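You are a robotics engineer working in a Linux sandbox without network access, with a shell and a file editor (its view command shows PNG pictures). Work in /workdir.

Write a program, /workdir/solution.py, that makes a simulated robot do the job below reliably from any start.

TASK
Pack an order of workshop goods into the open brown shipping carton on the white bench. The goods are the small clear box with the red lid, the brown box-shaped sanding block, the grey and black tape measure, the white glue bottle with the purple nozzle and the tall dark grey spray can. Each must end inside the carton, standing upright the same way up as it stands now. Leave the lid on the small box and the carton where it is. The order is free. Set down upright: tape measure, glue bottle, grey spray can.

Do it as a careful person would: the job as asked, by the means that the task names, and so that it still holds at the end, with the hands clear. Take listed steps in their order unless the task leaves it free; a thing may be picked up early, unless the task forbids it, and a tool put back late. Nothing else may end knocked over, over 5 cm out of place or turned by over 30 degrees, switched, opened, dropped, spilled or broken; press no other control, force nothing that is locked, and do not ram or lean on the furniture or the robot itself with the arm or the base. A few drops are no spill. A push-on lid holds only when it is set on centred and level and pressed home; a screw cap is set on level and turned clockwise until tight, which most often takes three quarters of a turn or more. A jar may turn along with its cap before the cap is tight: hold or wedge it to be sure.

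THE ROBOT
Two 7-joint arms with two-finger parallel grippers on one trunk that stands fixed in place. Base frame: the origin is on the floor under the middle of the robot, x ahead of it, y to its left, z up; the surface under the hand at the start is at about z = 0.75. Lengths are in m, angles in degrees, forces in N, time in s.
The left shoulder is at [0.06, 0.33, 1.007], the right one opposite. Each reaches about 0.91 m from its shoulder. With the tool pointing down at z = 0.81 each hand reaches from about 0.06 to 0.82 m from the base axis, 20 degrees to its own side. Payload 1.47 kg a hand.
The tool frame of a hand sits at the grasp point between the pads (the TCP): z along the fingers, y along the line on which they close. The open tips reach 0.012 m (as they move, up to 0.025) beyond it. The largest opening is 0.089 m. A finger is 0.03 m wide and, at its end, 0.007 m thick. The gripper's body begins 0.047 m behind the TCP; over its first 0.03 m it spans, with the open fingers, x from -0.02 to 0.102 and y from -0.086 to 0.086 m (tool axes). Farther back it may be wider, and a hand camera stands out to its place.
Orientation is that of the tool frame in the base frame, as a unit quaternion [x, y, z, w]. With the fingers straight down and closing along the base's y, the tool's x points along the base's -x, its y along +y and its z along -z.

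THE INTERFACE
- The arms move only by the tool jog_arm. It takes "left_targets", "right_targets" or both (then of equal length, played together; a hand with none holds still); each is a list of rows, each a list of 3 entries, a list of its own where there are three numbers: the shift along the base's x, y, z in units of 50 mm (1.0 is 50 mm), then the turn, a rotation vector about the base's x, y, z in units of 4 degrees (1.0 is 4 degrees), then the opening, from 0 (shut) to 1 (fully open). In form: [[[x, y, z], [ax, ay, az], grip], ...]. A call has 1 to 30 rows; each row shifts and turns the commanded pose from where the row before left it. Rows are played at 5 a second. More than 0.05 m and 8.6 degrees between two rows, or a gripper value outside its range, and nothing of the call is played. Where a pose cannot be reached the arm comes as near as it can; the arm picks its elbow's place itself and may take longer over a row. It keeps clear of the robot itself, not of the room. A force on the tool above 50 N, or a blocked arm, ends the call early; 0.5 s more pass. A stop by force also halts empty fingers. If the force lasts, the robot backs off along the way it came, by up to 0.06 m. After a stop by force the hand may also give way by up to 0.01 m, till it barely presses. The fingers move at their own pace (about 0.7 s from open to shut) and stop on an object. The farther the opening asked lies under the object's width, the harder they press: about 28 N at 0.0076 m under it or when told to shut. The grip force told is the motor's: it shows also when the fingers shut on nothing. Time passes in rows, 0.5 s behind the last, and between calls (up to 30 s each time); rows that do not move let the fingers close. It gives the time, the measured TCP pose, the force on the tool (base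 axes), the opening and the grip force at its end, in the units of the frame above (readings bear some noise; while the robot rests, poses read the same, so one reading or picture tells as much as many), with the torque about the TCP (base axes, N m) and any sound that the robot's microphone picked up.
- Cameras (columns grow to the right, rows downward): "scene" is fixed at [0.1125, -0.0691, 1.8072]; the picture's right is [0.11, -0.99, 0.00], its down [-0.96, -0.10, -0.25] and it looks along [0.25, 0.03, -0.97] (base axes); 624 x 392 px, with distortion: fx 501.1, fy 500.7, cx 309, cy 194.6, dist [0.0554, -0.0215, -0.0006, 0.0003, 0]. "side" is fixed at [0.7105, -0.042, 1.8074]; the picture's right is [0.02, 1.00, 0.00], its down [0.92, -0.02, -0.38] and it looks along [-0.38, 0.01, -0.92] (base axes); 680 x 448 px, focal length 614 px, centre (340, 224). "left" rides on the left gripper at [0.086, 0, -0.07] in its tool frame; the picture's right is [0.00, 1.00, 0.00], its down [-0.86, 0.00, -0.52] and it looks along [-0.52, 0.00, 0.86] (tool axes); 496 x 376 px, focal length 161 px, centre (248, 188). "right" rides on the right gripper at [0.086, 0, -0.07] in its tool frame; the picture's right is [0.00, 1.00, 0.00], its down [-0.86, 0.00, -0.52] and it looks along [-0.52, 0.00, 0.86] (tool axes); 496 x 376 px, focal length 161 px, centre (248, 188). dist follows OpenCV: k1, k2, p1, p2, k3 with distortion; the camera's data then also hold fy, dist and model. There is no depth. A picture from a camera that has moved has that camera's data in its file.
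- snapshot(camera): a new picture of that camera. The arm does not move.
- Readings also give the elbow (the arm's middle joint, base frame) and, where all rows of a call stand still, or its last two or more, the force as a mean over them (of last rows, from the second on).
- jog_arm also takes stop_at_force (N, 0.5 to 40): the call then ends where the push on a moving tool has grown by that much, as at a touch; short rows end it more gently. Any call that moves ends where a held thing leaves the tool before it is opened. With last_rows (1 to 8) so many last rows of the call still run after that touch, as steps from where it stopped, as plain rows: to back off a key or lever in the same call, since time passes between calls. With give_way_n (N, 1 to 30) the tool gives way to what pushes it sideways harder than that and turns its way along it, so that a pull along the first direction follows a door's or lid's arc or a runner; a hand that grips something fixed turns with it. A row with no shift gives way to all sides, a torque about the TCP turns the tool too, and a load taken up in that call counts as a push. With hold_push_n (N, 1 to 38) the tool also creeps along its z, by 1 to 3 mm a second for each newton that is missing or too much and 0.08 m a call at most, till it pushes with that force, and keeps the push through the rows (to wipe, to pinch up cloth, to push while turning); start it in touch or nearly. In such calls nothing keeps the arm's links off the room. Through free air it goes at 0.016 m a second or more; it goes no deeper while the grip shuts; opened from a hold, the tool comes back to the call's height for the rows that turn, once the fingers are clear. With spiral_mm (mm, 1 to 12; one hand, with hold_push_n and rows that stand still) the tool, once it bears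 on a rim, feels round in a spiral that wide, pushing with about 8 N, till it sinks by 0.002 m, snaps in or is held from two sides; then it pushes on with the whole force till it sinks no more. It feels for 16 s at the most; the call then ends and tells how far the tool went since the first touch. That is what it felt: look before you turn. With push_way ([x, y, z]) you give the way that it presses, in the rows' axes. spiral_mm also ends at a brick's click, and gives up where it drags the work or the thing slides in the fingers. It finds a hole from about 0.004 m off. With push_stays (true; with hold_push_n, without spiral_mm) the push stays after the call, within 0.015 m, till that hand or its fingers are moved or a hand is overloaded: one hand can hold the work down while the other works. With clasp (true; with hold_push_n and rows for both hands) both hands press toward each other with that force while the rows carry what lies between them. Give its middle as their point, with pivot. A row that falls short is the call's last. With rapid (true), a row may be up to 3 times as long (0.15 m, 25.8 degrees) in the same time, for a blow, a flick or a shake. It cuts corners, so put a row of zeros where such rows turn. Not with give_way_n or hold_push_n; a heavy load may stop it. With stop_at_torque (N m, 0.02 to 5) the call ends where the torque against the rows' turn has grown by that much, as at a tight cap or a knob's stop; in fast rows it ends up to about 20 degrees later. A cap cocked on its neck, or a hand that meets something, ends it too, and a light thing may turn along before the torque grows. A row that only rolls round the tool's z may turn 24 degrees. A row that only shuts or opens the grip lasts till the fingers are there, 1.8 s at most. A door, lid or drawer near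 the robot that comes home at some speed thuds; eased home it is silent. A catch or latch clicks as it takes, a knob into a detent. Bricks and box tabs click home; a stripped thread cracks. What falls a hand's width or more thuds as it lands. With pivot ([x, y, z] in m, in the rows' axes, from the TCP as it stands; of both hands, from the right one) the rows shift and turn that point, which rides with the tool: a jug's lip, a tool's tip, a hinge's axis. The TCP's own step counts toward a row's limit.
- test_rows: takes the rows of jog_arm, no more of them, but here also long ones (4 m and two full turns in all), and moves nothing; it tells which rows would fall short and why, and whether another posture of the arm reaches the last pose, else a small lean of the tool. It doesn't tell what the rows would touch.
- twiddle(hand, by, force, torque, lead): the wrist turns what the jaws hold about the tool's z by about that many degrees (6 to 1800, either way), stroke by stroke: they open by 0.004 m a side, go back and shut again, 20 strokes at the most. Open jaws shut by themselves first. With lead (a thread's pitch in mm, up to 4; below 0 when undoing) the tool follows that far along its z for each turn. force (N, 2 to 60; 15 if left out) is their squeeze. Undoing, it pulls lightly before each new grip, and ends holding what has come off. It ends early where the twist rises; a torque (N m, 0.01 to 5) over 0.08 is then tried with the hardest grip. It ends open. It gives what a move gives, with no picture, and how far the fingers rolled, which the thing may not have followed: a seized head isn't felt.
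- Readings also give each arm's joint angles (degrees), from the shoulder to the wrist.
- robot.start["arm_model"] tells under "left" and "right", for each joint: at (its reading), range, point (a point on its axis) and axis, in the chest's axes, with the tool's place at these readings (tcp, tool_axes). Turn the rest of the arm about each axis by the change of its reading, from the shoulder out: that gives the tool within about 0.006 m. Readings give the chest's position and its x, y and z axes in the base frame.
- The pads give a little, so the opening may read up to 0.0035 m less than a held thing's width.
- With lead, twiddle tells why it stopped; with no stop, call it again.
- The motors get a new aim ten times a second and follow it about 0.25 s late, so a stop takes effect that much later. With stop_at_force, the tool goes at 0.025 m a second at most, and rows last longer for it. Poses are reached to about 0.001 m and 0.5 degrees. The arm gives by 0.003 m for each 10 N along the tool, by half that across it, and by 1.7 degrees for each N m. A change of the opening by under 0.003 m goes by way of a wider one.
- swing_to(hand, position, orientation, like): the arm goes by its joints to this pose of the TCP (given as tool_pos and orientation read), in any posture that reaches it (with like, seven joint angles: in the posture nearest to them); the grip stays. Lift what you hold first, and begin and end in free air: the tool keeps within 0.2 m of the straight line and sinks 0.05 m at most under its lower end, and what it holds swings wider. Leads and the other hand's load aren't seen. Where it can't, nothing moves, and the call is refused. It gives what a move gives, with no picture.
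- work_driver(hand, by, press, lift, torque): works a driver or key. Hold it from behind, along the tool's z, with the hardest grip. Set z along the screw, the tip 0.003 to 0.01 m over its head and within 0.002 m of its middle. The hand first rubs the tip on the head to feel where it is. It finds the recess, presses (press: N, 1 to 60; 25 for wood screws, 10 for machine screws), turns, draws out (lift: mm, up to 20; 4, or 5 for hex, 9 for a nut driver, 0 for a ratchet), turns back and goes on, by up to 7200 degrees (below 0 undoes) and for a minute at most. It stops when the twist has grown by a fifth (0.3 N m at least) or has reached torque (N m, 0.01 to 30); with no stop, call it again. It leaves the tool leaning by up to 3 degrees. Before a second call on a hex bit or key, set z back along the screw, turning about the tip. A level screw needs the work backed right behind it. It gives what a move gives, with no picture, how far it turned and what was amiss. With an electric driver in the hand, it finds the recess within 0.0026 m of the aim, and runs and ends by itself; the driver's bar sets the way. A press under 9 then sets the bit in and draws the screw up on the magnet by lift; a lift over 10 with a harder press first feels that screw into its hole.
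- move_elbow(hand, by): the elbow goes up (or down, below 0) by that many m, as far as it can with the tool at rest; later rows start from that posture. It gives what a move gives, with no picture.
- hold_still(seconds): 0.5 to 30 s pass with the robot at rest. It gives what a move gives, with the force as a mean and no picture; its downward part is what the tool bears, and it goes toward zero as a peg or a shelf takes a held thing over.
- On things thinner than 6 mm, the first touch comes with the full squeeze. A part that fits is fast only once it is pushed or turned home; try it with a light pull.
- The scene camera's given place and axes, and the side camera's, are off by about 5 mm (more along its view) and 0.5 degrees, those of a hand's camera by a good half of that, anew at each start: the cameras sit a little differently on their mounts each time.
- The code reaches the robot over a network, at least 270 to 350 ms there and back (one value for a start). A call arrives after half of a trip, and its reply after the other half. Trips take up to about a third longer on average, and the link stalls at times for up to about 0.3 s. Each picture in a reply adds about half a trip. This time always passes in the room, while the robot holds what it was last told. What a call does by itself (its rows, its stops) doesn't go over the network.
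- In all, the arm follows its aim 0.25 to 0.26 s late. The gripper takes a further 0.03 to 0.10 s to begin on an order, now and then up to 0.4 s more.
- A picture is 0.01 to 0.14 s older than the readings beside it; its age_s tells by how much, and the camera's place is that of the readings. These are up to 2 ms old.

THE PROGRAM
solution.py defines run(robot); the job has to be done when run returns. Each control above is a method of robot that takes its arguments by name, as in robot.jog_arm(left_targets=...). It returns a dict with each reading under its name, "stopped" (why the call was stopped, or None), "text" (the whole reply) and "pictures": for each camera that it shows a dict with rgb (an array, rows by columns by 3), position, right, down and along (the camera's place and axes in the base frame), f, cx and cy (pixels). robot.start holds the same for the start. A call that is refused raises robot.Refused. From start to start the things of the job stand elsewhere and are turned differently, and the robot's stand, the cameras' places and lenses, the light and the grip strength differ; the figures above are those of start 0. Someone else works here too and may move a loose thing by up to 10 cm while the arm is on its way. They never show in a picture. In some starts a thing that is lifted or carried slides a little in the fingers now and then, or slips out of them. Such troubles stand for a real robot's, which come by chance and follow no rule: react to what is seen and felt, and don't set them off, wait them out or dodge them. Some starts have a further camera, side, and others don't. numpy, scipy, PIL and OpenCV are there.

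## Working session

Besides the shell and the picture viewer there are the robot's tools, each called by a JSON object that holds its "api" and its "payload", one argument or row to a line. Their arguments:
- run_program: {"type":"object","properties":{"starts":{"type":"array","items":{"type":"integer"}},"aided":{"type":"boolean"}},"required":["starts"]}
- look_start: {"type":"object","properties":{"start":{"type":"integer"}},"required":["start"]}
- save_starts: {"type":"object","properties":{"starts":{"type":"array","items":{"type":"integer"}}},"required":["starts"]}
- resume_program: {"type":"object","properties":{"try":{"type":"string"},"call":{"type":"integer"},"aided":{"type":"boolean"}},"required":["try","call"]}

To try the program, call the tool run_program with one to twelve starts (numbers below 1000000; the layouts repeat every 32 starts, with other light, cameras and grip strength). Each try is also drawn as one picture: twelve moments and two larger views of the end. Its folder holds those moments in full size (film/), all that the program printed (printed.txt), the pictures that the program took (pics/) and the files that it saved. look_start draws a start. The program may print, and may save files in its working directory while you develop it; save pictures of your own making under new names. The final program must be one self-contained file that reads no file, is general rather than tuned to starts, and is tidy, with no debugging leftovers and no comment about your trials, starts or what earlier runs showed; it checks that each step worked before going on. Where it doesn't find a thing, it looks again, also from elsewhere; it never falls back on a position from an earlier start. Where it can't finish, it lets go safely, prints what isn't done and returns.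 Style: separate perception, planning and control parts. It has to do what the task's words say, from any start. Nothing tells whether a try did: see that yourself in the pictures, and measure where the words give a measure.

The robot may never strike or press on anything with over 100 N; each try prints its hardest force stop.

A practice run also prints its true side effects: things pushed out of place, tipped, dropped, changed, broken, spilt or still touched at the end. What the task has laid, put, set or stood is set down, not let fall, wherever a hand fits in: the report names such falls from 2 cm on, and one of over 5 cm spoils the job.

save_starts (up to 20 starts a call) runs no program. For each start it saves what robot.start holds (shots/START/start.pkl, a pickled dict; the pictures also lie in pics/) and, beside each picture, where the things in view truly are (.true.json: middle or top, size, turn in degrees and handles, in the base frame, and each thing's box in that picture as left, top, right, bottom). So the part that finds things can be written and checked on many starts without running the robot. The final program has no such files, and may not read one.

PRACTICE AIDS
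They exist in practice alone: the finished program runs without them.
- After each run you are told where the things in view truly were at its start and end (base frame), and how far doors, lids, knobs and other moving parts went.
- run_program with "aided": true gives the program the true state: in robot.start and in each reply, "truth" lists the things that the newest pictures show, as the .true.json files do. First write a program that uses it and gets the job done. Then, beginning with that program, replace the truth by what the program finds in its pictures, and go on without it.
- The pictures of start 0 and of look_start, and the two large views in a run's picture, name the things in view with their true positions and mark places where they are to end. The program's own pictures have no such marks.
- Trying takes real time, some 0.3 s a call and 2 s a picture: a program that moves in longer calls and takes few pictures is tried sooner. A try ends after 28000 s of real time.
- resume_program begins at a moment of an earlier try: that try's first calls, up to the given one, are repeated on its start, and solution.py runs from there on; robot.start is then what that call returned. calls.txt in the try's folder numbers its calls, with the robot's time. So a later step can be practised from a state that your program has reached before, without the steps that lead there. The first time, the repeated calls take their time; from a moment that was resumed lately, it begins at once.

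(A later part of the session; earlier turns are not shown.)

{"api": "run_program", "payload": {
  "starts": [112,113,114,115,116,117,118,119,121,122],
  "aided": false
}}

```text
start 112: the program ran to its end; ended at 387 s after 124 calls; force stops 0; side effects: none; picture: runs/034_start112/film.png
truly, at the start (base frame, m): peg box middle [0.35, -0.24, 0.78], turned -90.0 degrees; carton top [0.62, -0.051, 0.756], turned -90.0 degrees; sanding block middle [0.399, -0.072, 0.765], turned -14.0 degrees; tape measure middle [0.331, 0.244, 0.783], turned 98.0 degrees; glue bottle middle [0.54, 0.231, 0.837], turned 79.0 degrees; grey primer can middle [0.347, 0.359, 0.857], turned 124.0 degrees; lid middle [0.35, -0.24, 0.809], turned -90.0 degrees; open cardboard box middle [0.617, -0.053, 0.86], turned -90.0 degrees; measuring jug middle [0.685, 0.34, 0.822], turned -30.0 degrees; latex dish middle [0.7, 0.166, 0.775], turned -90.0 degrees; tiny coir wisp middle [0.266, -0.348, 0.754]
truly, at the end (base frame, m): peg box middle [0.578, -0.023, 0.786], turned -75.0 degrees; carton top [0.62, -0.051, 0.756], turned -90.0 degrees; sanding block middle [0.671, -0.145, 0.771], turned -45.0 degrees; tape measure middle [0.68, 0.012, 0.789], turned 15.0 degrees; glue bottle middle [0.588, -0.168, 0.843], turned -3.0 degrees; grey primer can middle [0.696, -0.055, 0.863], turned 64.0 degrees; narrow coir offcut middle [0.305, -0.582, 0.753], its own corners [[0.263, -0.577, 0.753], [0.275, -0.609, 0.753], [0.343, -0.585, 0.753], [0.339, -0.558, 0.753]], 100% lying open; pointed coir offcut middle [0.267, -0.582, 0.751], its own corners [[0.189, -0.584, 0.751], [0.189, -0.59, 0.751], [0.347, -0.583, 0.751], [0.342, -0.554, 0.751]], 100% lying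 open; coir fluff middle [0.237, -0.683, 0.758]; shaggy coir mat middle [0.367, -0.668, 0.751], its own corners [[0.171, -0.632, 0.748], [0.179, -0.705, 0.749], [0.558, -0.711, 0.752], [0.563, -0.626, 0.752]], 100% lying open; pale coir ply middle [0.415, -0.429, 0.752], its own corners [[0.246, -0.365, 0.752], [0.249, -0.464, 0.752], [0.582, -0.526, 0.752], [0.587, -0.343, 0.752]], 100% lying open
All goods stand in the carton.

start 113: the program ran to its end; ended at 374 s after 125 calls; force stops 0; side effects: none; picture: runs/034_start113/film.png
truly, at the start (base frame, m): peg box middle [0.35, -0.34, 0.78], turned -90.0 degrees; carton top [0.719, -0.228, 0.756], turned 158.0 degrees; sanding block middle [0.409, -0.181, 0.765], turned 106.0 degrees; tape measure middle [0.373, -0.069, 0.783], turned 145.0 degrees; glue bottle middle [0.466, 0.357, 0.837], turned -58.0 degrees; grey primer can middle [0.455, 0.113, 0.857], turned 40.0 degrees; lid middle [0.35, -0.34, 0.809], turned -90.0 degrees; tiny coir wisp middle [0.266, -0.448, 0.754]; open cardboard box middle [0.718, -0.225, 0.86], turned 158.0 degrees; measuring jug middle [0.685, 0.24, 0.822], turned -30.0 degrees; pale coir ply middle [0.415, -0.529, 0.752], its own corners [[0.246, -0.465, 0.752], [0.249, -0.564, 0.752], [0.582, -0.626, 0.752], [0.587, -0.443, 0.752]], 100% lying open; long coir sheet middle [0.425, -0.529, 0.751], its own corners [[0.226, -0.464, 0.751], [0.228, -0.564, 0.751], [0.622, -0.626, 0.751], [0.629, -0.446, 0.751]], 100% lying open
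truly, at the end (base frame, m): peg box middle [0.746, -0.275, 0.786], turned 143.0 degrees; carton top [0.719, -0.228, 0.756], turned 158.0 degrees; sanding block middle [0.655, -0.148, 0.771], turned 113.0 degrees; tape measure middle [0.602, -0.244, 0.789], turned 23.0 degrees; glue bottle middle [0.818, -0.196, 0.843], turned -62.0 degrees; grey primer can middle [0.747, -0.155, 0.863], turned 37.0 degrees; narrow coir offcut middle [0.305, -0.682, 0.753], its own corners [[0.263, -0.677, 0.753], [0.275, -0.709, 0.753], [0.343, -0.685, 0.753], [0.339, -0.658, 0.753]], 100% lying open; pointed coir offcut middle [0.267, -0.682, 0.751], its own corners [[0.189, -0.684, 0.751], [0.189, -0.69, 0.751], [0.347, -0.683, 0.751], [0.342, -0.654, 0.751]], 100% lying open; tiny coir wisp middle [0.266, -0.448, 0.754]; pale coir ply middle [0.415, -0.529, 0.752], its own corners [[0.246, -0.465, 0.752], [0.249, -0.564, 0.752], [0.582, -0.626, 0.752], [0.587, -0.443, 0.752]], 100% lying open; long coir sheet middle [0.425, -0.529, 0.751], its own corners [[0.226, -0.464, 0.751], [0.228, -0.564, 0.751], [0.622, -0.626, 0.751], [0.629, -0.446, 0.751]], 100% lying open; coir fluff middle [0.237, -0.783, 0.758]; shaggy coir mat middle [0.367, -0.768, 0.751], its own corners [[0.171, -0.732, 0.748], [0.178, -0.805, 0.749], [0.558, -0.811, 0.752], [0.563, -0.726, 0.752]], 100% lying open
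All goods stand in the carton.

start 114: the program ran to its end; ended at 484 s after 162 calls; force stops 0; side effects: none; picture: runs/034_start114/film.png
truly, at the start (base frame, m): peg box middle [0.35, -0.34, 0.78], turned -90.0 degrees; carton top [0.696, -0.222, 0.756], turned 179.0 degrees; sanding block middle [0.395, -0.179, 0.765], turned -136.0 degrees; tape measure middle [0.391, 0.065, 0.783], turned 135.0 degrees; glue bottle middle [0.536, 0.237, 0.837], turned -70.0 degrees; grey primer can middle [0.394, 0.348, 0.857], turned 168.0 degrees; lid middle [0.35, -0.34, 0.809], turned -90.0 degrees; open cardboard box middle [0.694, -0.219, 0.86], turned 179.0 degrees; measuring jug middle [0.685, 0.24, 0.822], turned -30.0 degrees; tiny coir wisp middle [0.266, -0.448, 0.754]
truly, at the end (base frame, m): carton top [0.696, -0.222, 0.756], turned 179.0 degrees; sanding block middle [0.623, -0.172, 0.771], turned -46.0 degrees; tape measure middle [0.593, -0.279, 0.789], turned 44.0 degrees; glue bottle middle [0.731, -0.154, 0.843], turned -61.0 degrees; grey primer can middle [0.806, -0.171, 0.863], turned 143.0 degrees; narrow coir offcut middle [0.305, -0.682, 0.753], its own corners [[0.263, -0.677, 0.753], [0.275, -0.709, 0.753], [0.343, -0.685, 0.753], [0.339, -0.658, 0.753]], 100% lying open; pointed coir offcut middle [0.267, -0.682, 0.751], its own corners [[0.189, -0.684, 0.751], [0.189, -0.69, 0.751], [0.347, -0.683, 0.751], [0.342, -0.654, 0.751]], 100% lying open; pale coir ply middle [0.415, -0.529, 0.752], its own corners [[0.246, -0.465, 0.752], [0.249, -0.564, 0.752], [0.582, -0.626, 0.752], [0.587, -0.443, 0.752]], 100% lying open; tiny coir wisp middle [0.266, -0.448, 0.754]; long coir sheet middle [0.425, -0.529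, 0.751], its own corners [[0.226, -0.464, 0.751], [0.228, -0.564, 0.751], [0.622, -0.626, 0.751], [0.629, -0.446, 0.751]], 100% lying open; coir fluff middle [0.237, -0.783, 0.758]; shaggy coir mat middle [0.367, -0.768, 0.751], its own corners [[0.171, -0.732, 0.748], [0.178, -0.805, 0.749], [0.558, -0.811, 0.752], [0.563, -0.726, 0.752]], 100% lying open
Looking again: the tape measure slipped out of the fingers.
All goods stand in the carton.

start 115: the program ran to its end; ended at 464 s after 156 calls; force stops 0; side effects: none; picture: runs/034_start115/film.png
truly, at the start (base frame, m): peg box middle [0.35, -0.34, 0.78], turned -90.0 degrees; carton top [0.642, -0.2, 0.756], turned -177.0 degrees; sanding block middle [0.354, -0.183, 0.765], turned -164.0 degrees; tape measure middle [0.324, -0.024, 0.783], turned 141.0 degrees; glue bottle middle [0.345, 0.363, 0.837], turned 128.0 degrees; grey primer can middle [0.321, 0.097, 0.857], turned 51.0 degrees; lid middle [0.35, -0.34, 0.809], turned -90.0 degrees; measuring jug middle [0.685, 0.24, 0.822], turned -30.0 degrees; latex dish middle [0.7, 0.065, 0.775], turned -90.0 degrees; open cardboard box middle [0.64, -0.197, 0.86], turned -177.0 degrees; tiny coir wisp middle [0.266, -0.448, 0.754]; pale coir ply middle [0.415, -0.529, 0.752], its own corners [[0.246, -0.465, 0.752], [0.249, -0.564, 0.752], [0.582, -0.626, 0.752], [0.587, -0.443, 0.752]], 100% lying open; long coir sheet middle [0.425, -0.529, 0.751], its own corners [[0.226, -0.464, 0.751], [0.228, -0.564, 0.751], [0.622, -0.626, 0.751], [0.629, -0.446, 0.751]], 100% lying open
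truly, at the end (base frame, m): peg box middle [0.588, -0.169, 0.786], turned -12.0 degrees; sanding block middle [0.733, -0.228, 0.771], turned 153.0 degrees; tape measure middle [0.564, -0.265, 0.789], turned 62.0 degrees; glue bottle middle [0.739, -0.127, 0.843], turned 62.0 degrees; grey primer can middle [0.628, -0.274, 0.863], turned 38.0 degrees; narrow coir offcut middle [0.305, -0.682, 0.753], its own corners [[0.263, -0.677, 0.753], [0.275, -0.709, 0.753], [0.343, -0.685, 0.753], [0.339, -0.658, 0.753]], 100% lying open; pointed coir offcut middle [0.267, -0.682, 0.751], its own corners [[0.189, -0.684, 0.751], [0.189, -0.69, 0.751], [0.347, -0.683, 0.751], [0.342, -0.654, 0.751]], 100% lying open; pale coir ply middle [0.415, -0.529, 0.752], its own corners [[0.246, -0.465, 0.752], [0.249, -0.564, 0.752], [0.582, -0.626, 0.752], [0.587, -0.443, 0.752]], 100% lying open; tiny coir wisp middle [0.266, -0.448, 0.754]; long coir sheet middle [0.425, -0.529, 0.751], its own corners [[0.226, -0.464, 0.751], [0.228, -0.564, 0.751], [0.622, -0.626, 0.751], [0.629, -0.446, 0.751]], 100% lying open; coir fluff middle [0.237, -0.783, 0.758]; shaggy coir mat middle [0.367, -0.768, 0.751], its own corners [[0.171, -0.732, 0.748], [0.178, -0.805, 0.749], [0.558, -0.811, 0.752], [0.563, -0.726, 0.752]], 100% lying open
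Looking again: the hand was stopped on its way to the sanding block.
Looking again: the sanding block is at another place now.
All goods stand in the carton.

start 116: the program ran to its end; ended at 423 s after 137 calls; force stops 0; side effects: none; picture: runs/034_start116/film.png
truly, at the start (base frame, m): peg box middle [0.35, -0.34, 0.78], turned -90.0 degrees; carton top [0.72, -0.254, 0.756], turned 9.0 degrees; sanding block middle [0.477, 0.027, 0.765], turned 165.0 degrees; tape measure middle [0.478, 0.114, 0.783], turned 180.0 degrees; glue bottle middle [0.465, 0.179, 0.837], turned -8.0 degrees; grey primer can middle [0.458, 0.301, 0.857], turned 167.0 degrees; lid middle [0.35, -0.34, 0.809], turned -90.0 degrees; measuring jug middle [0.685, 0.24, 0.822], turned -30.0 degrees; latex dish middle [0.7, 0.065, 0.775], turned -90.0 degrees; open cardboard box middle [0.722, -0.257, 0.86], turned 9.0 degrees; tiny coir wisp middle [0.266, -0.448, 0.754]
truly, at the end (base frame, m): peg box middle [0.775, -0.196, 0.786], turned -156.0 degrees; carton top [0.72, -0.254, 0.756], turned 9.0 degrees; sanding block middle [0.654, -0.305, 0.771], turned 54.0 degrees; tape measure middle [0.629, -0.199, 0.789], turned -141.0 degrees; glue bottle middle [0.844, -0.283, 0.843], turned -31.0 degrees; grey primer can middle [0.765, -0.311, 0.863], turned 56.0 degrees; narrow coir offcut middle [0.305, -0.682, 0.753], its own corners [[0.263, -0.677, 0.753], [0.275, -0.709, 0.753], [0.343, -0.685, 0.753], [0.339, -0.658, 0.753]], 100% lying open; pointed coir offcut middle [0.267, -0.682, 0.751], its own corners [[0.189, -0.684, 0.751], [0.189, -0.69, 0.751], [0.347, -0.683, 0.751], [0.342, -0.654, 0.751]], 100% lying open; tiny coir wisp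 middle [0.266, -0.448, 0.754]; pale coir ply middle [0.415, -0.529, 0.752], its own corners [[0.246, -0.465, 0.752], [0.249, -0.564, 0.752], [0.582, -0.626, 0.752], [0.587, -0.443, 0.752]], 100% lying open; long coir sheet middle [0.425, -0.529, 0.751], its own corners [[0.226, -0.464, 0.751], [0.228, -0.564, 0.751], [0.622, -0.626, 0.751], [0.629, -0.446, 0.751]], 100% lying open; coir fluff middle [0.237, -0.783, 0.758]; shaggy coir mat middle [0.367, -0.768, 0.751], its own corners [[0.171, -0.732, 0.748], [0.178, -0.805, 0.749], [0.558, -0.811, 0.752], [0.563, -0.726, 0.752]], 100% lying open
All goods stand in the carton.

start 117: the program ran to its end; ended at 533 s after 176 calls; force stops 0; side effects: none; picture: runs/034_start117/film.png
truly, at the start (base frame, m): peg box middle [0.35, -0.34, 0.78], turned -90.0 degrees; carton top [0.62, -0.151, 0.756], turned -90.0 degrees; sanding block middle [0.417, -0.069, 0.765], turned 77.0 degrees; tape measure middle [0.482, 0.121, 0.783], turned -122.0 degrees; glue bottle middle [0.382, 0.072, 0.837], turned -24.0 degrees; grey primer can middle [0.38, 0.373, 0.857], turned -104.0 degrees; lid middle [0.35, -0.34, 0.809], turned -90.0 degrees; measuring jug middle [0.685, 0.24, 0.822], turned -30.0 degrees; open cardboard box middle [0.617, -0.154, 0.86], turned -90.0 degrees; latex dish middle [0.7, 0.066, 0.775], turned -90.0 degrees
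truly, at the end (base frame, m): peg box middle [0.584, -0.215, 0.786], turned -105.0 degrees; carton top [0.62, -0.151, 0.756], turned -90.0 degrees; sanding block middle [0.601, -0.062, 0.771], turned 75.0 degrees; tape measure middle [0.68, -0.103, 0.789], turned 0.0 degrees; glue bottle middle [0.687, -0.249, 0.843], turned -27.0 degrees; grey primer can middle [0.691, -0.169, 0.863], turned -169.0 degrees; narrow coir offcut middle [0.305, -0.682, 0.753], its own corners [[0.263, -0.677, 0.753], [0.275, -0.709, 0.753], [0.343, -0.685, 0.753], [0.339, -0.658, 0.753]], 100% lying open; pointed coir offcut middle [0.267, -0.682, 0.751], its own corners [[0.189, -0.684, 0.751], [0.189, -0.69, 0.751], [0.347, -0.683, 0.751], [0.342, -0.654, 0.751]], 100% lying open; pale coir ply middle [0.415, -0.529, 0.752], its own corners [[0.246, -0.465, 0.752], [0.249, -0.564, 0.752], [0.582, -0.626, 0.752], [0.587, -0.443, 0.752]], 100% lying open; tiny coir wisp middle [0.266, -0.448, 0.754]; long coir sheet middle [0.425, -0.529, 0.751], its own corners [[0.226, -0.464, 0.751], [0.228, -0.564, 0.751], [0.622, -0.626, 0.751], [0.629, -0.446, 0.751]], 100% lying open; coir fluff middle [0.237, -0.783, 0.758]; shaggy coir mat middle [0.367, -0.768, 0.751], its own corners [[0.171, -0.732, 0.748], [0.178, -0.805, 0.749], [0.558, -0.811, 0.752], [0.563, -0.726, 0.752]], 100% lying open
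Looking again: the glue bottle slipped out of the fingers.
All goods stand in the carton.

start 118: the program ran to its end; ended at 370 s after 122 calls; force stops 0; side effects: none; picture: runs/034_start118/film.png
truly, at the start (base frame, m): peg box middle [0.35, -0.34, 0.78], turned -90.0 degrees; carton top [0.62, -0.151, 0.756], turned -90.0 degrees; sanding block middle [0.39, -0.162, 0.765], turned 45.0 degrees; tape measure middle [0.399, -0.046, 0.783], turned -164.0 degrees; glue bottle middle [0.436, 0.163, 0.837], turned 33.0 degrees; grey primer can middle [0.437, 0.357, 0.857], turned 64.0 degrees; lid middle [0.35, -0.34, 0.809], turned -90.0 degrees; open cardboard box middle [0.617, -0.154, 0.86], turned -90.0 degrees; tiny coir wisp middle [0.266, -0.448, 0.754]; pale coir ply middle [0.415, -0.529, 0.752], its own corners [[0.246, -0.465, 0.752], [0.249, -0.564, 0.752], [0.582, -0.626, 0.752], [0.587, -0.443, 0.752]], 100% lying open; long coir sheet middle [0.425, -0.529, 0.751], its own corners [[0.226, -0.464, 0.751], [0.228, -0.564, 0.751], [0.622, -0.626, 0.751], [0.629, -0.446, 0.751]], 100% lying open; measuring jug middle [0.685, 0.24, 0.822], turned -30.0 degrees; latex dish middle [0.7, 0.066, 0.775], turned -90.0 degrees
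truly, at the end (base frame, m): peg box middle [0.584, -0.109, 0.786], turned -75.0 degrees; carton top [0.62, -0.151, 0.756], turned -90.0 degrees; sanding block middle [0.669, -0.242, 0.771], turned -46.0 degrees; tape measure middle [0.562, -0.251, 0.789], turned 44.0 degrees; glue bottle middle [0.675, -0.053, 0.843], turned 75.0 degrees; grey primer can middle [0.69, -0.138, 0.863], turned 3.0 degrees; narrow coir offcut middle [0.305, -0.682, 0.753], its own corners [[0.263, -0.677, 0.753], [0.275, -0.709, 0.753], [0.343, -0.685, 0.753], [0.339, -0.658, 0.753]], 100% lying open; pointed coir offcut middle [0.267, -0.682, 0.751], its own corners [[0.189, -0.684, 0.751], [0.189, -0.69, 0.751], [0.347, -0.683, 0.751], [0.342, -0.654, 0.751]], 100% lying open; pale coir ply middle [0.415, -0.529, 0.752], its own corners [[0.246, -0.465, 0.752], [0.249, -0.564, 0.752], [0.582, -0.626, 0.752], [0.587, -0.443, 0.752]], 100% lying open; tiny coir wisp middle [0.266, -0.448, 0.754]; long coir sheet middle [0.425, -0.529, 0.751], its own corners [[0.226, -0.464, 0.751], [0.228, -0.564, 0.751], [0.622, -0.626, 0.751], [0.629, -0.446, 0.751]], 100% lying open; coir fluff middle [0.237, -0.783, 0.758]; shaggy coir mat middle [0.367, -0.768, 0.751], its own corners [[0.171, -0.732, 0.748], [0.178, -0.805, 0.749], [0.558, -0.811, 0.752], [0.563, -0.726, 0.752]], 100% lying open
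All goods stand in the carton.

start 119: the program ran to its end; ended at 455 s after 147 calls; force stops 0; side effects: none; picture: runs/034_start119/film.png
truly, at the start (base frame, m): peg box middle [0.35, -0.39, 0.78], turned -90.0 degrees; carton top [0.62, -0.201, 0.756], turned -90.0 degrees; sanding block middle [0.395, -0.25, 0.765], turned -179.0 degrees; tape measure middle [0.329, -0.04, 0.783], turned 81.0 degrees; glue bottle middle [0.511, 0.325, 0.837], turned -160.0 degrees; grey primer can middle [0.367, 0.043, 0.857], turned -4.0 degrees; lid middle [0.35, -0.39, 0.809], turned -90.0 degrees; open cardboard box middle [0.617, -0.204, 0.86], turned -90.0 degrees; measuring jug middle [0.685, 0.19, 0.822], turned -30.0 degrees; latex dish middle [0.7, 0.016, 0.775], turned -90.0 degrees; tiny coir wisp middle [0.266, -0.498, 0.754]; pale coir ply middle [0.415, -0.579, 0.752], its own corners [[0.246, -0.515, 0.752], [0.249, -0.614, 0.752], [0.582, -0.676, 0.752], [0.587, -0.493, 0.752]], 100% lying open; long coir sheet middle [0.425, -0.579, 0.751], its own corners [[0.226, -0.514, 0.751], [0.228, -0.614, 0.751], [0.622, -0.676, 0.751], [0.629, -0.496, 0.751]], 100% lying open
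truly, at the end (base frame, m): peg box middle [0.577, -0.265, 0.786], turned 75.0 degrees; carton top [0.62, -0.201, 0.756], turned -90.0 degrees; sanding block middle [0.6, -0.114, 0.771], turned -105.0 degrees; tape measure middle [0.68, -0.153, 0.789], turned 0.0 degrees; glue bottle middle [0.678, -0.304, 0.843], turned 115.0 degrees; grey primer can middle [0.695, -0.218, 0.863], turned -4.0 degrees; tiny coir wisp middle [0.266, -0.498, 0.754]; narrow coir offcut middle [0.305, -0.732, 0.753], its own corners [[0.263, -0.727, 0.753], [0.275, -0.759, 0.753], [0.343, -0.735, 0.753], [0.339, -0.708, 0.753]], 100% lying open; pale coir ply middle [0.415, -0.579, 0.752], its own corners [[0.246, -0.515, 0.752], [0.249, -0.614, 0.752], [0.582, -0.676, 0.752], [0.587, -0.493, 0.752]], 100% lying open; pointed coir offcut middle [0.267, -0.732, 0.751], its own corners [[0.189, -0.734, 0.751], [0.189, -0.74, 0.751], [0.347, -0.733, 0.751], [0.342, -0.704, 0.751]], 100% lying open; long coir sheet middle [0.425, -0.579, 0.751], its own corners [[0.226, -0.514, 0.751], [0.228, -0.614, 0.751], [0.622, -0.676, 0.751], [0.629, -0.496, 0.751]], 100% lying open
All goods stand in the carton.

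start 121: the program ran to its end; ended at 510 s after 162 calls; force stops 0; side effects: none; picture: runs/034_start121/film.png
truly, at the start (base frame, m): peg box middle [0.3, -0.29, 0.78], turned -90.0 degrees; carton top [0.57, -0.101, 0.756], turned -90.0 degrees; sanding block middle [0.358, -0.1, 0.765], turned 82.0 degrees; tape measure middle [0.264, -0.126, 0.783], turned 106.0 degrees; glue bottle middle [0.441, 0.334, 0.837], turned -56.0 degrees; grey primer can middle [0.321, 0.339, 0.858], turned 126.0 degrees; open cardboard box middle [0.567, -0.103, 0.86], turned -90.0 degrees; latex dish middle [0.65, 0.116, 0.775], turned -90.0 degrees; lid middle [0.3, -0.29, 0.809], turned -90.0 degrees; measuring jug middle [0.635, 0.29, 0.822], turned -30.0 degrees; long coir sheet middle [0.375, -0.479, 0.751], its own corners [[0.176, -0.414, 0.751], [0.178, -0.514, 0.751], [0.572, -0.576, 0.751], [0.579, -0.396, 0.751]], 100% lying open
truly, at the end (base frame, m): peg box middle [0.527, -0.156, 0.786], turned -105.0 degrees; carton top [0.57, -0.101, 0.756], turned -90.0 degrees; sanding block middle [0.601, -0.014, 0.771], turned 60.0 degrees; tape measure middle [0.628, -0.172, 0.789], turned -15.0 degrees; glue bottle middle [0.504, -0.008, 0.843], turned -21.0 degrees; grey primer can middle [0.645, -0.107, 0.863], turned 66.0 degrees; narrow coir offcut middle [0.255, -0.632, 0.753], its own corners [[0.213, -0.627, 0.753], [0.225, -0.659, 0.753], [0.293, -0.635, 0.753], [0.289, -0.608, 0.753]], 100% lying open; pointed coir offcut middle [0.217, -0.632, 0.751], its own corners [[0.139, -0.634, 0.751], [0.139, -0.64, 0.751], [0.297, -0.633, 0.751], [0.292, -0.604, 0.751]], 100% lying open; shaggy coir mat middle [0.317, -0.718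, 0.751], its own corners [[0.121, -0.682, 0.748], [0.129, -0.755, 0.749], [0.508, -0.761, 0.752], [0.513, -0.676, 0.752]], 100% lying open; pale coir ply middle [0.365, -0.479, 0.752], its own corners [[0.196, -0.415, 0.752], [0.199, -0.514, 0.752], [0.532, -0.576, 0.752], [0.537, -0.393, 0.752]], 100% lying open; long coir sheet middle [0.375, -0.479, 0.751], its own corners [[0.176, -0.414, 0.751], [0.178, -0.514, 0.751], [0.572, -0.576, 0.751], [0.579, -0.396, 0.751]], 100% lying open; coir fluff middle [0.187, -0.733, 0.758]; tiny coir wisp middle [0.216, -0.398, 0.754]
All goods stand in the carton.

start 122: the program ran to its end; ended at 459 s after 145 calls; force stops 0; side effects: none; picture: runs/034_start122/film.png
truly, at the start (base frame, m): peg box middle [0.35, -0.34, 0.78], turned -90.0 degrees; carton top [0.686, -0.279, 0.756], turned -179.0 degrees; sanding block middle [0.434, -0.17, 0.765], turned -70.0 degrees; tape measure middle [0.383, -0.013, 0.783], turned 86.0 degrees; glue bottle middle [0.331, 0.222, 0.837], turned -3.0 degrees; grey primer can middle [0.451, 0.052, 0.857], turned 85.0 degrees; lid middle [0.35, -0.34, 0.809], turned -90.0 degrees; open cardboard box middle [0.684, -0.276, 0.86], turned -179.0 degrees; long coir sheet middle [0.425, -0.529, 0.751], its own corners [[0.226, -0.464, 0.751], [0.228, -0.564, 0.751], [0.622, -0.626, 0.751], [0.629, -0.446, 0.751]], 100% lying open; pale coir ply middle [0.415, -0.529, 0.752], its own corners [[0.246, -0.465, 0.752], [0.249, -0.564, 0.752], [0.582, -0.626, 0.752], [0.587, -0.443, 0.752]], 100% lying open; latex dish middle [0.7, 0.065, 0.775], turned -90.0 degrees; tiny coir wisp middle [0.266, -0.448, 0.754]; measuring jug middle [0.685, 0.24, 0.822],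 turned -30.0 degrees; fine coir wisp middle [0.61, -0.69, 0.754]
truly, at the end (base frame, m): peg box middle [0.749, -0.228, 0.786], turned -163.0 degrees; sanding block middle [0.614, -0.322, 0.771], turned -134.0 degrees; tape measure middle [0.587, -0.224, 0.789], turned 137.0 degrees; glue bottle middle [0.786, -0.333, 0.843], turned 148.0 degrees; grey primer can middle [0.706, -0.353, 0.863], turned 71.0 degrees; narrow coir offcut middle [0.305, -0.682, 0.753], its own corners [[0.263, -0.677, 0.753], [0.275, -0.709, 0.753], [0.343, -0.685, 0.753], [0.339, -0.658, 0.753]], 100% lying open; pointed coir offcut middle [0.267, -0.682, 0.751], its own corners [[0.189, -0.684, 0.751], [0.189, -0.69, 0.751], [0.347, -0.683, 0.751], [0.342, -0.654, 0.751]], 100% lying open; pale coir ply middle [0.415, -0.529, 0.752], its own corners [[0.246, -0.465, 0.752], [0.249, -0.564, 0.752], [0.582, -0.626, 0.752], [0.587, -0.443, 0.752]], 100% lying open; tiny coir wisp middle [0.266, -0.448, 0.754]; long coir sheet middle [0.425, -0.529, 0.751], its own corners [[0.226, -0.464, 0.751], [0.228, -0.564, 0.751], [0.622, -0.626, 0.751], [0.629, -0.446, 0.751]], 100% lying open; coir fluff middle [0.237, -0.783, 0.758]; shaggy coir mat middle [0.367, -0.768, 0.751], its own corners [[0.171, -0.732, 0.748], [0.179, -0.805, 0.749], [0.558, -0.811, 0.752], [0.563, -0.726, 0.752]], 100% lying open
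All goods stand in the carton.
```

View /workdir/runs/034_start114/film.png

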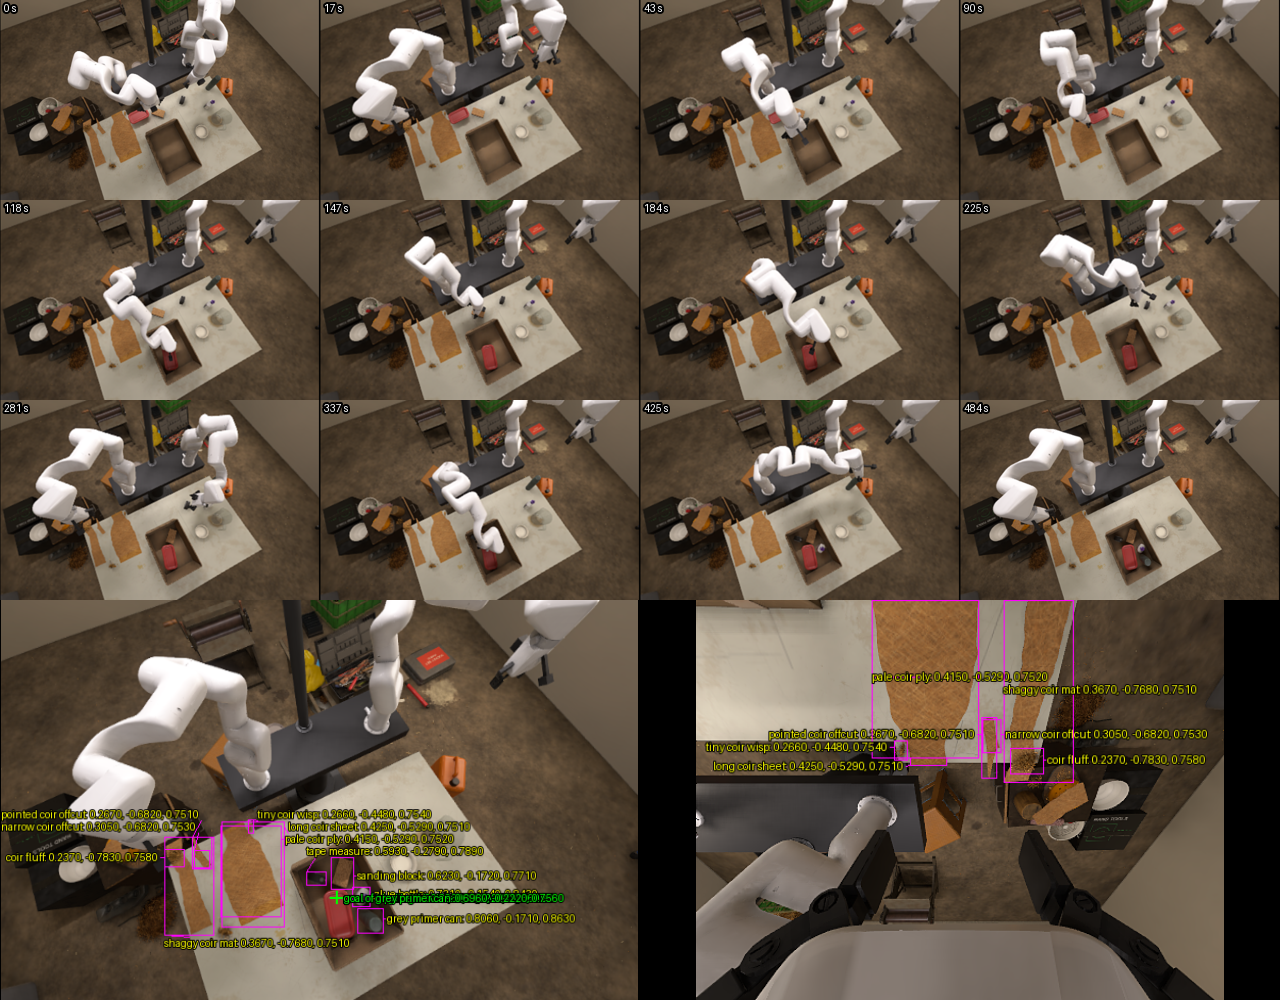

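View /workdir/runs/034_start115/film.png

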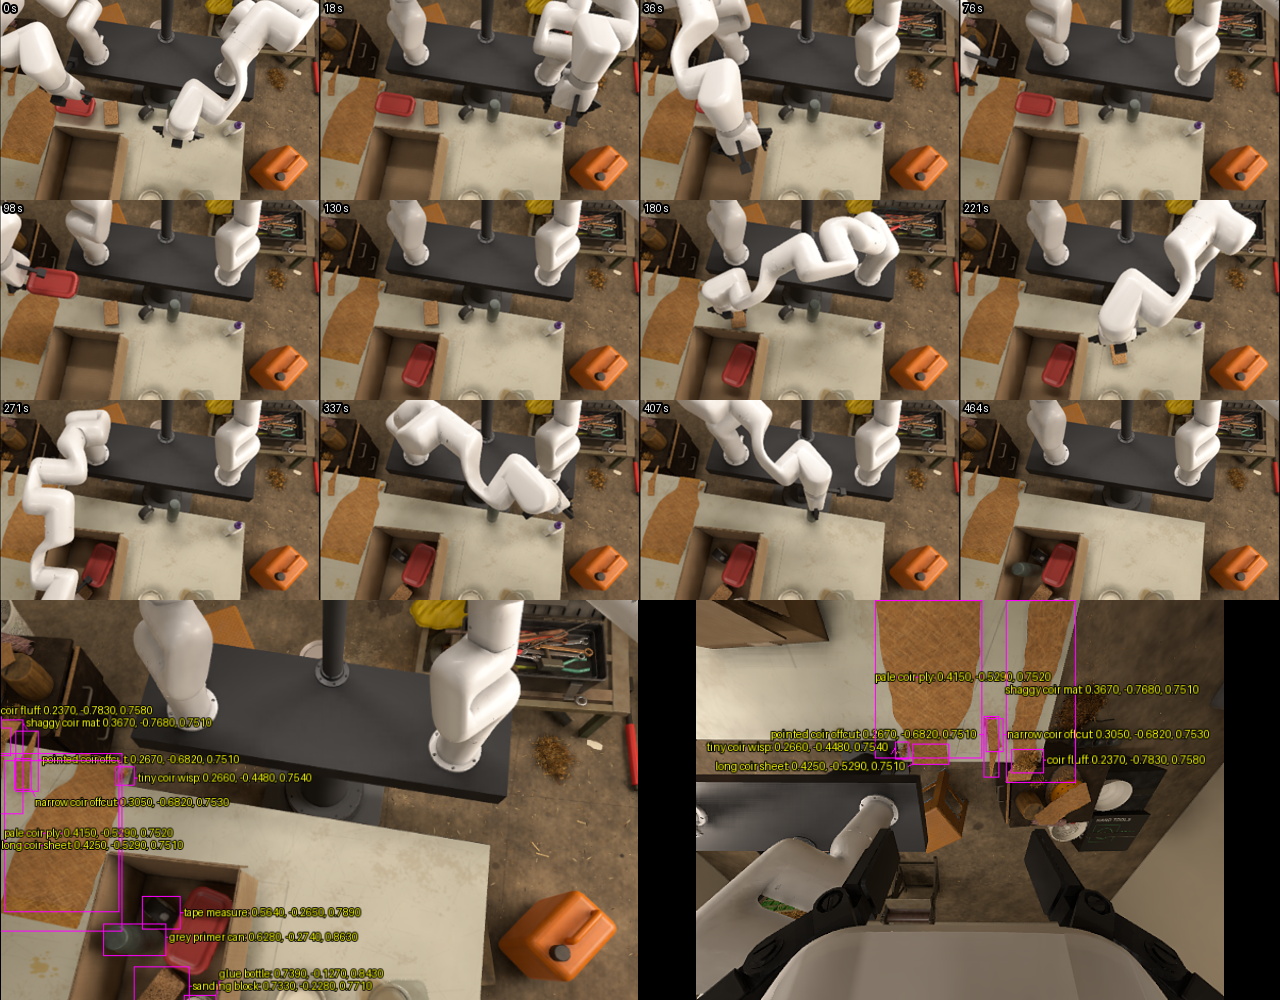

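View /workdir/runs/034_start122/film.png

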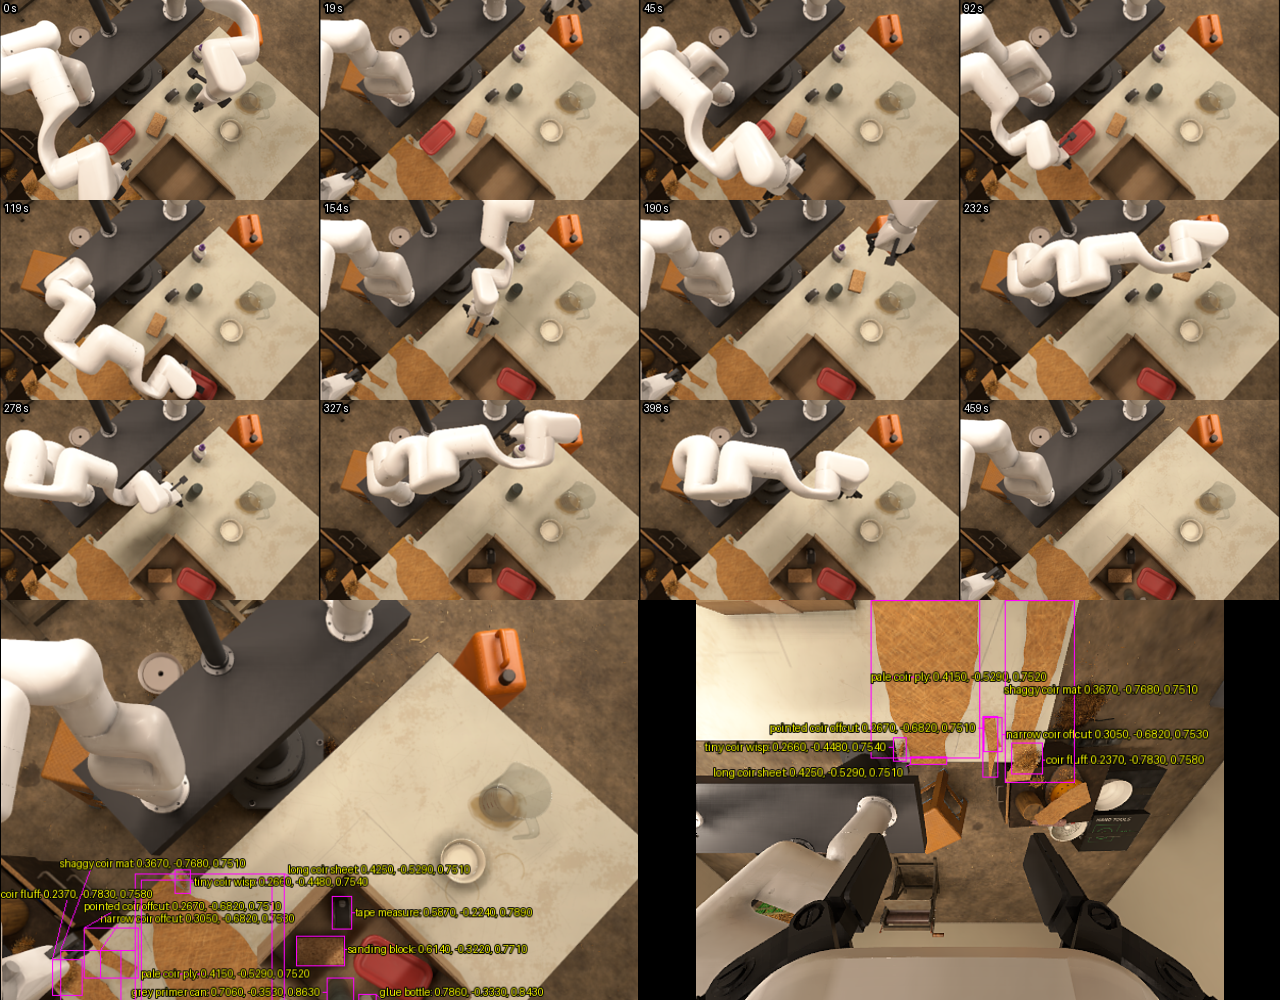

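```bash
cd /workdir && python3 - <<'EOF'
import glob,cv2,numpy as np
ims=[]
for d in sorted(glob.glob('runs/034_*')):
    f=sorted(glob.glob(d+'/pics/*.png'))[-2];im=cv2.resize(cv2.imread(f)[40:270,95:400],(366,276));im=np.uint8(255*(im/255.)**0.7)
    cv2.putText(im,d[-3:],(4,18),0,0.6,(0,255,0),2);ims.append(im)
for n in ('067_left','074_left'):
    im=cv2.resize(cv2.imread(f'runs/034_start115/pics/{n}.png'),(366,276));cv2.putText(im,'115 '+n,(4,18),0,0.6,(0,255,0),2);ims.append(im)
cv2.imwrite('tmp/final_montage.png',np.vstack([np.hstack(ims[i:i+4]) for i in (0,4,8)]))
EOF
md5sum solution.py runs/034_start112/solution.py; cat runs/034_start115/pics/{067,074,082}_left.json
```

```text
749280f6d2bfa5badacda1bdd7e6b6c9  solution.py
749280f6d2bfa5badacda1bdd7e6b6c9  runs/034_start112/solution.py
{"position": [0.2722, -0.2039, 0.9265], "right": [-0.2732, 0.962, 0.0015], "down": [0.823, 0.233, 0.5179], "along": [0.4979, 0.1428, -0.8554], "f": 160.7, "cx": 248.0, "cy": 188.0, "age_s": 0.051}{"position": [0.3924, -0.1693, 1.1475], "right": [0.2731, -0.962, -0.0017], "down": [-0.9617, -0.2731, 0.0204], "along": [-0.0202, -0.004, -0.9998], "f": 160.7, "cx": 248.0, "cy": 188.0, "age_s": 0.03}{"position": [0.295, -0.2645, 0.9253], "right": [-0.3209, 0.9471, -0.0037], "down": [0.8111, 0.2767, 0.5154], "along": [0.4892, 0.1623, -0.857], "f": 160.7, "cx": 248.0, "cy": 188.0, "age_s": 0.048}
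```

View /workdir/tmp/final_montage.png

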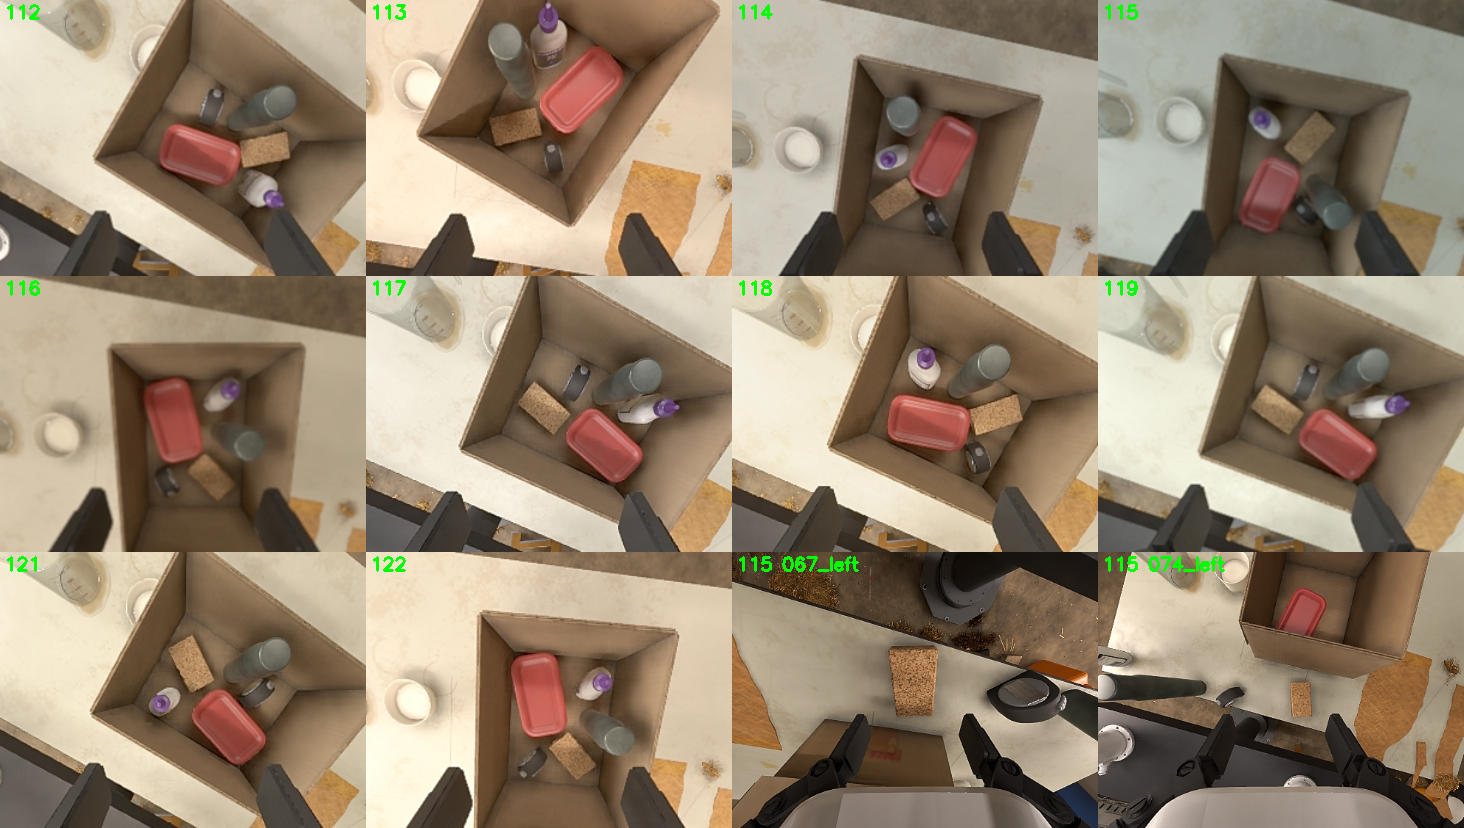

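```bash
cd /workdir && python3 - <<'EOF'
import glob,cv2,numpy as np
rows=[]
for d,(a,b) in (('runs/034_start114',(18,30)),('runs/034_start117',(23,35))):
    ims=[]
    for f in [f for f in sorted(glob.glob(d+'/pics/*.png')) if '/000' not in f][a:b]:
        im=cv2.resize(cv2.imread(f)[:290,40:456],(260,181));cv2.putText(im,d[-3:]+' '+f.split('/')[-1][:-4],(4,14),0,0.45,(0,255,0),1);ims.append(im)
    rows+=[np.hstack(ims[:6]),np.hstack(ims[6:])]
cv2.imwrite('tmp/slips.png',np.vstack(rows))
EOF
```

```text
(no output)
```

View /workdir/tmp/slips.png

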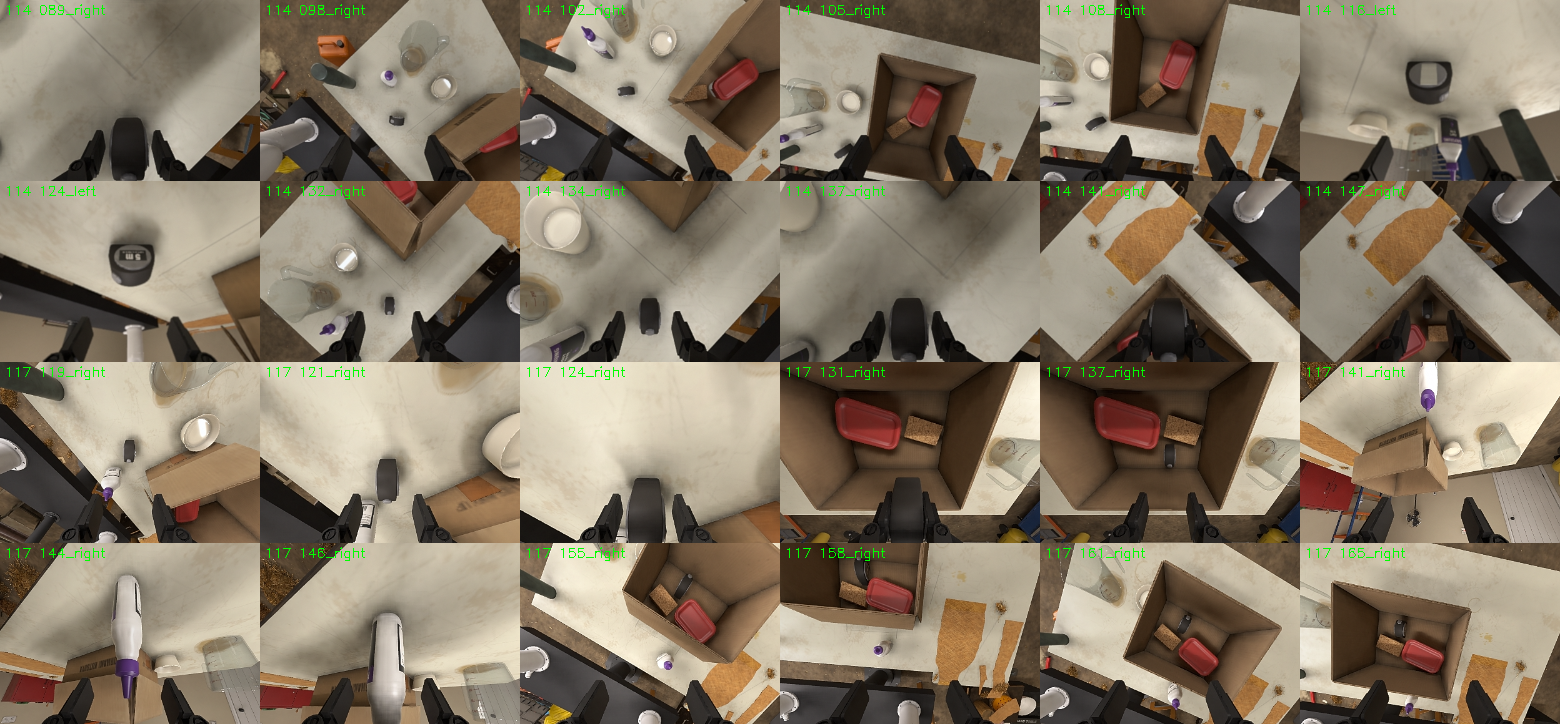

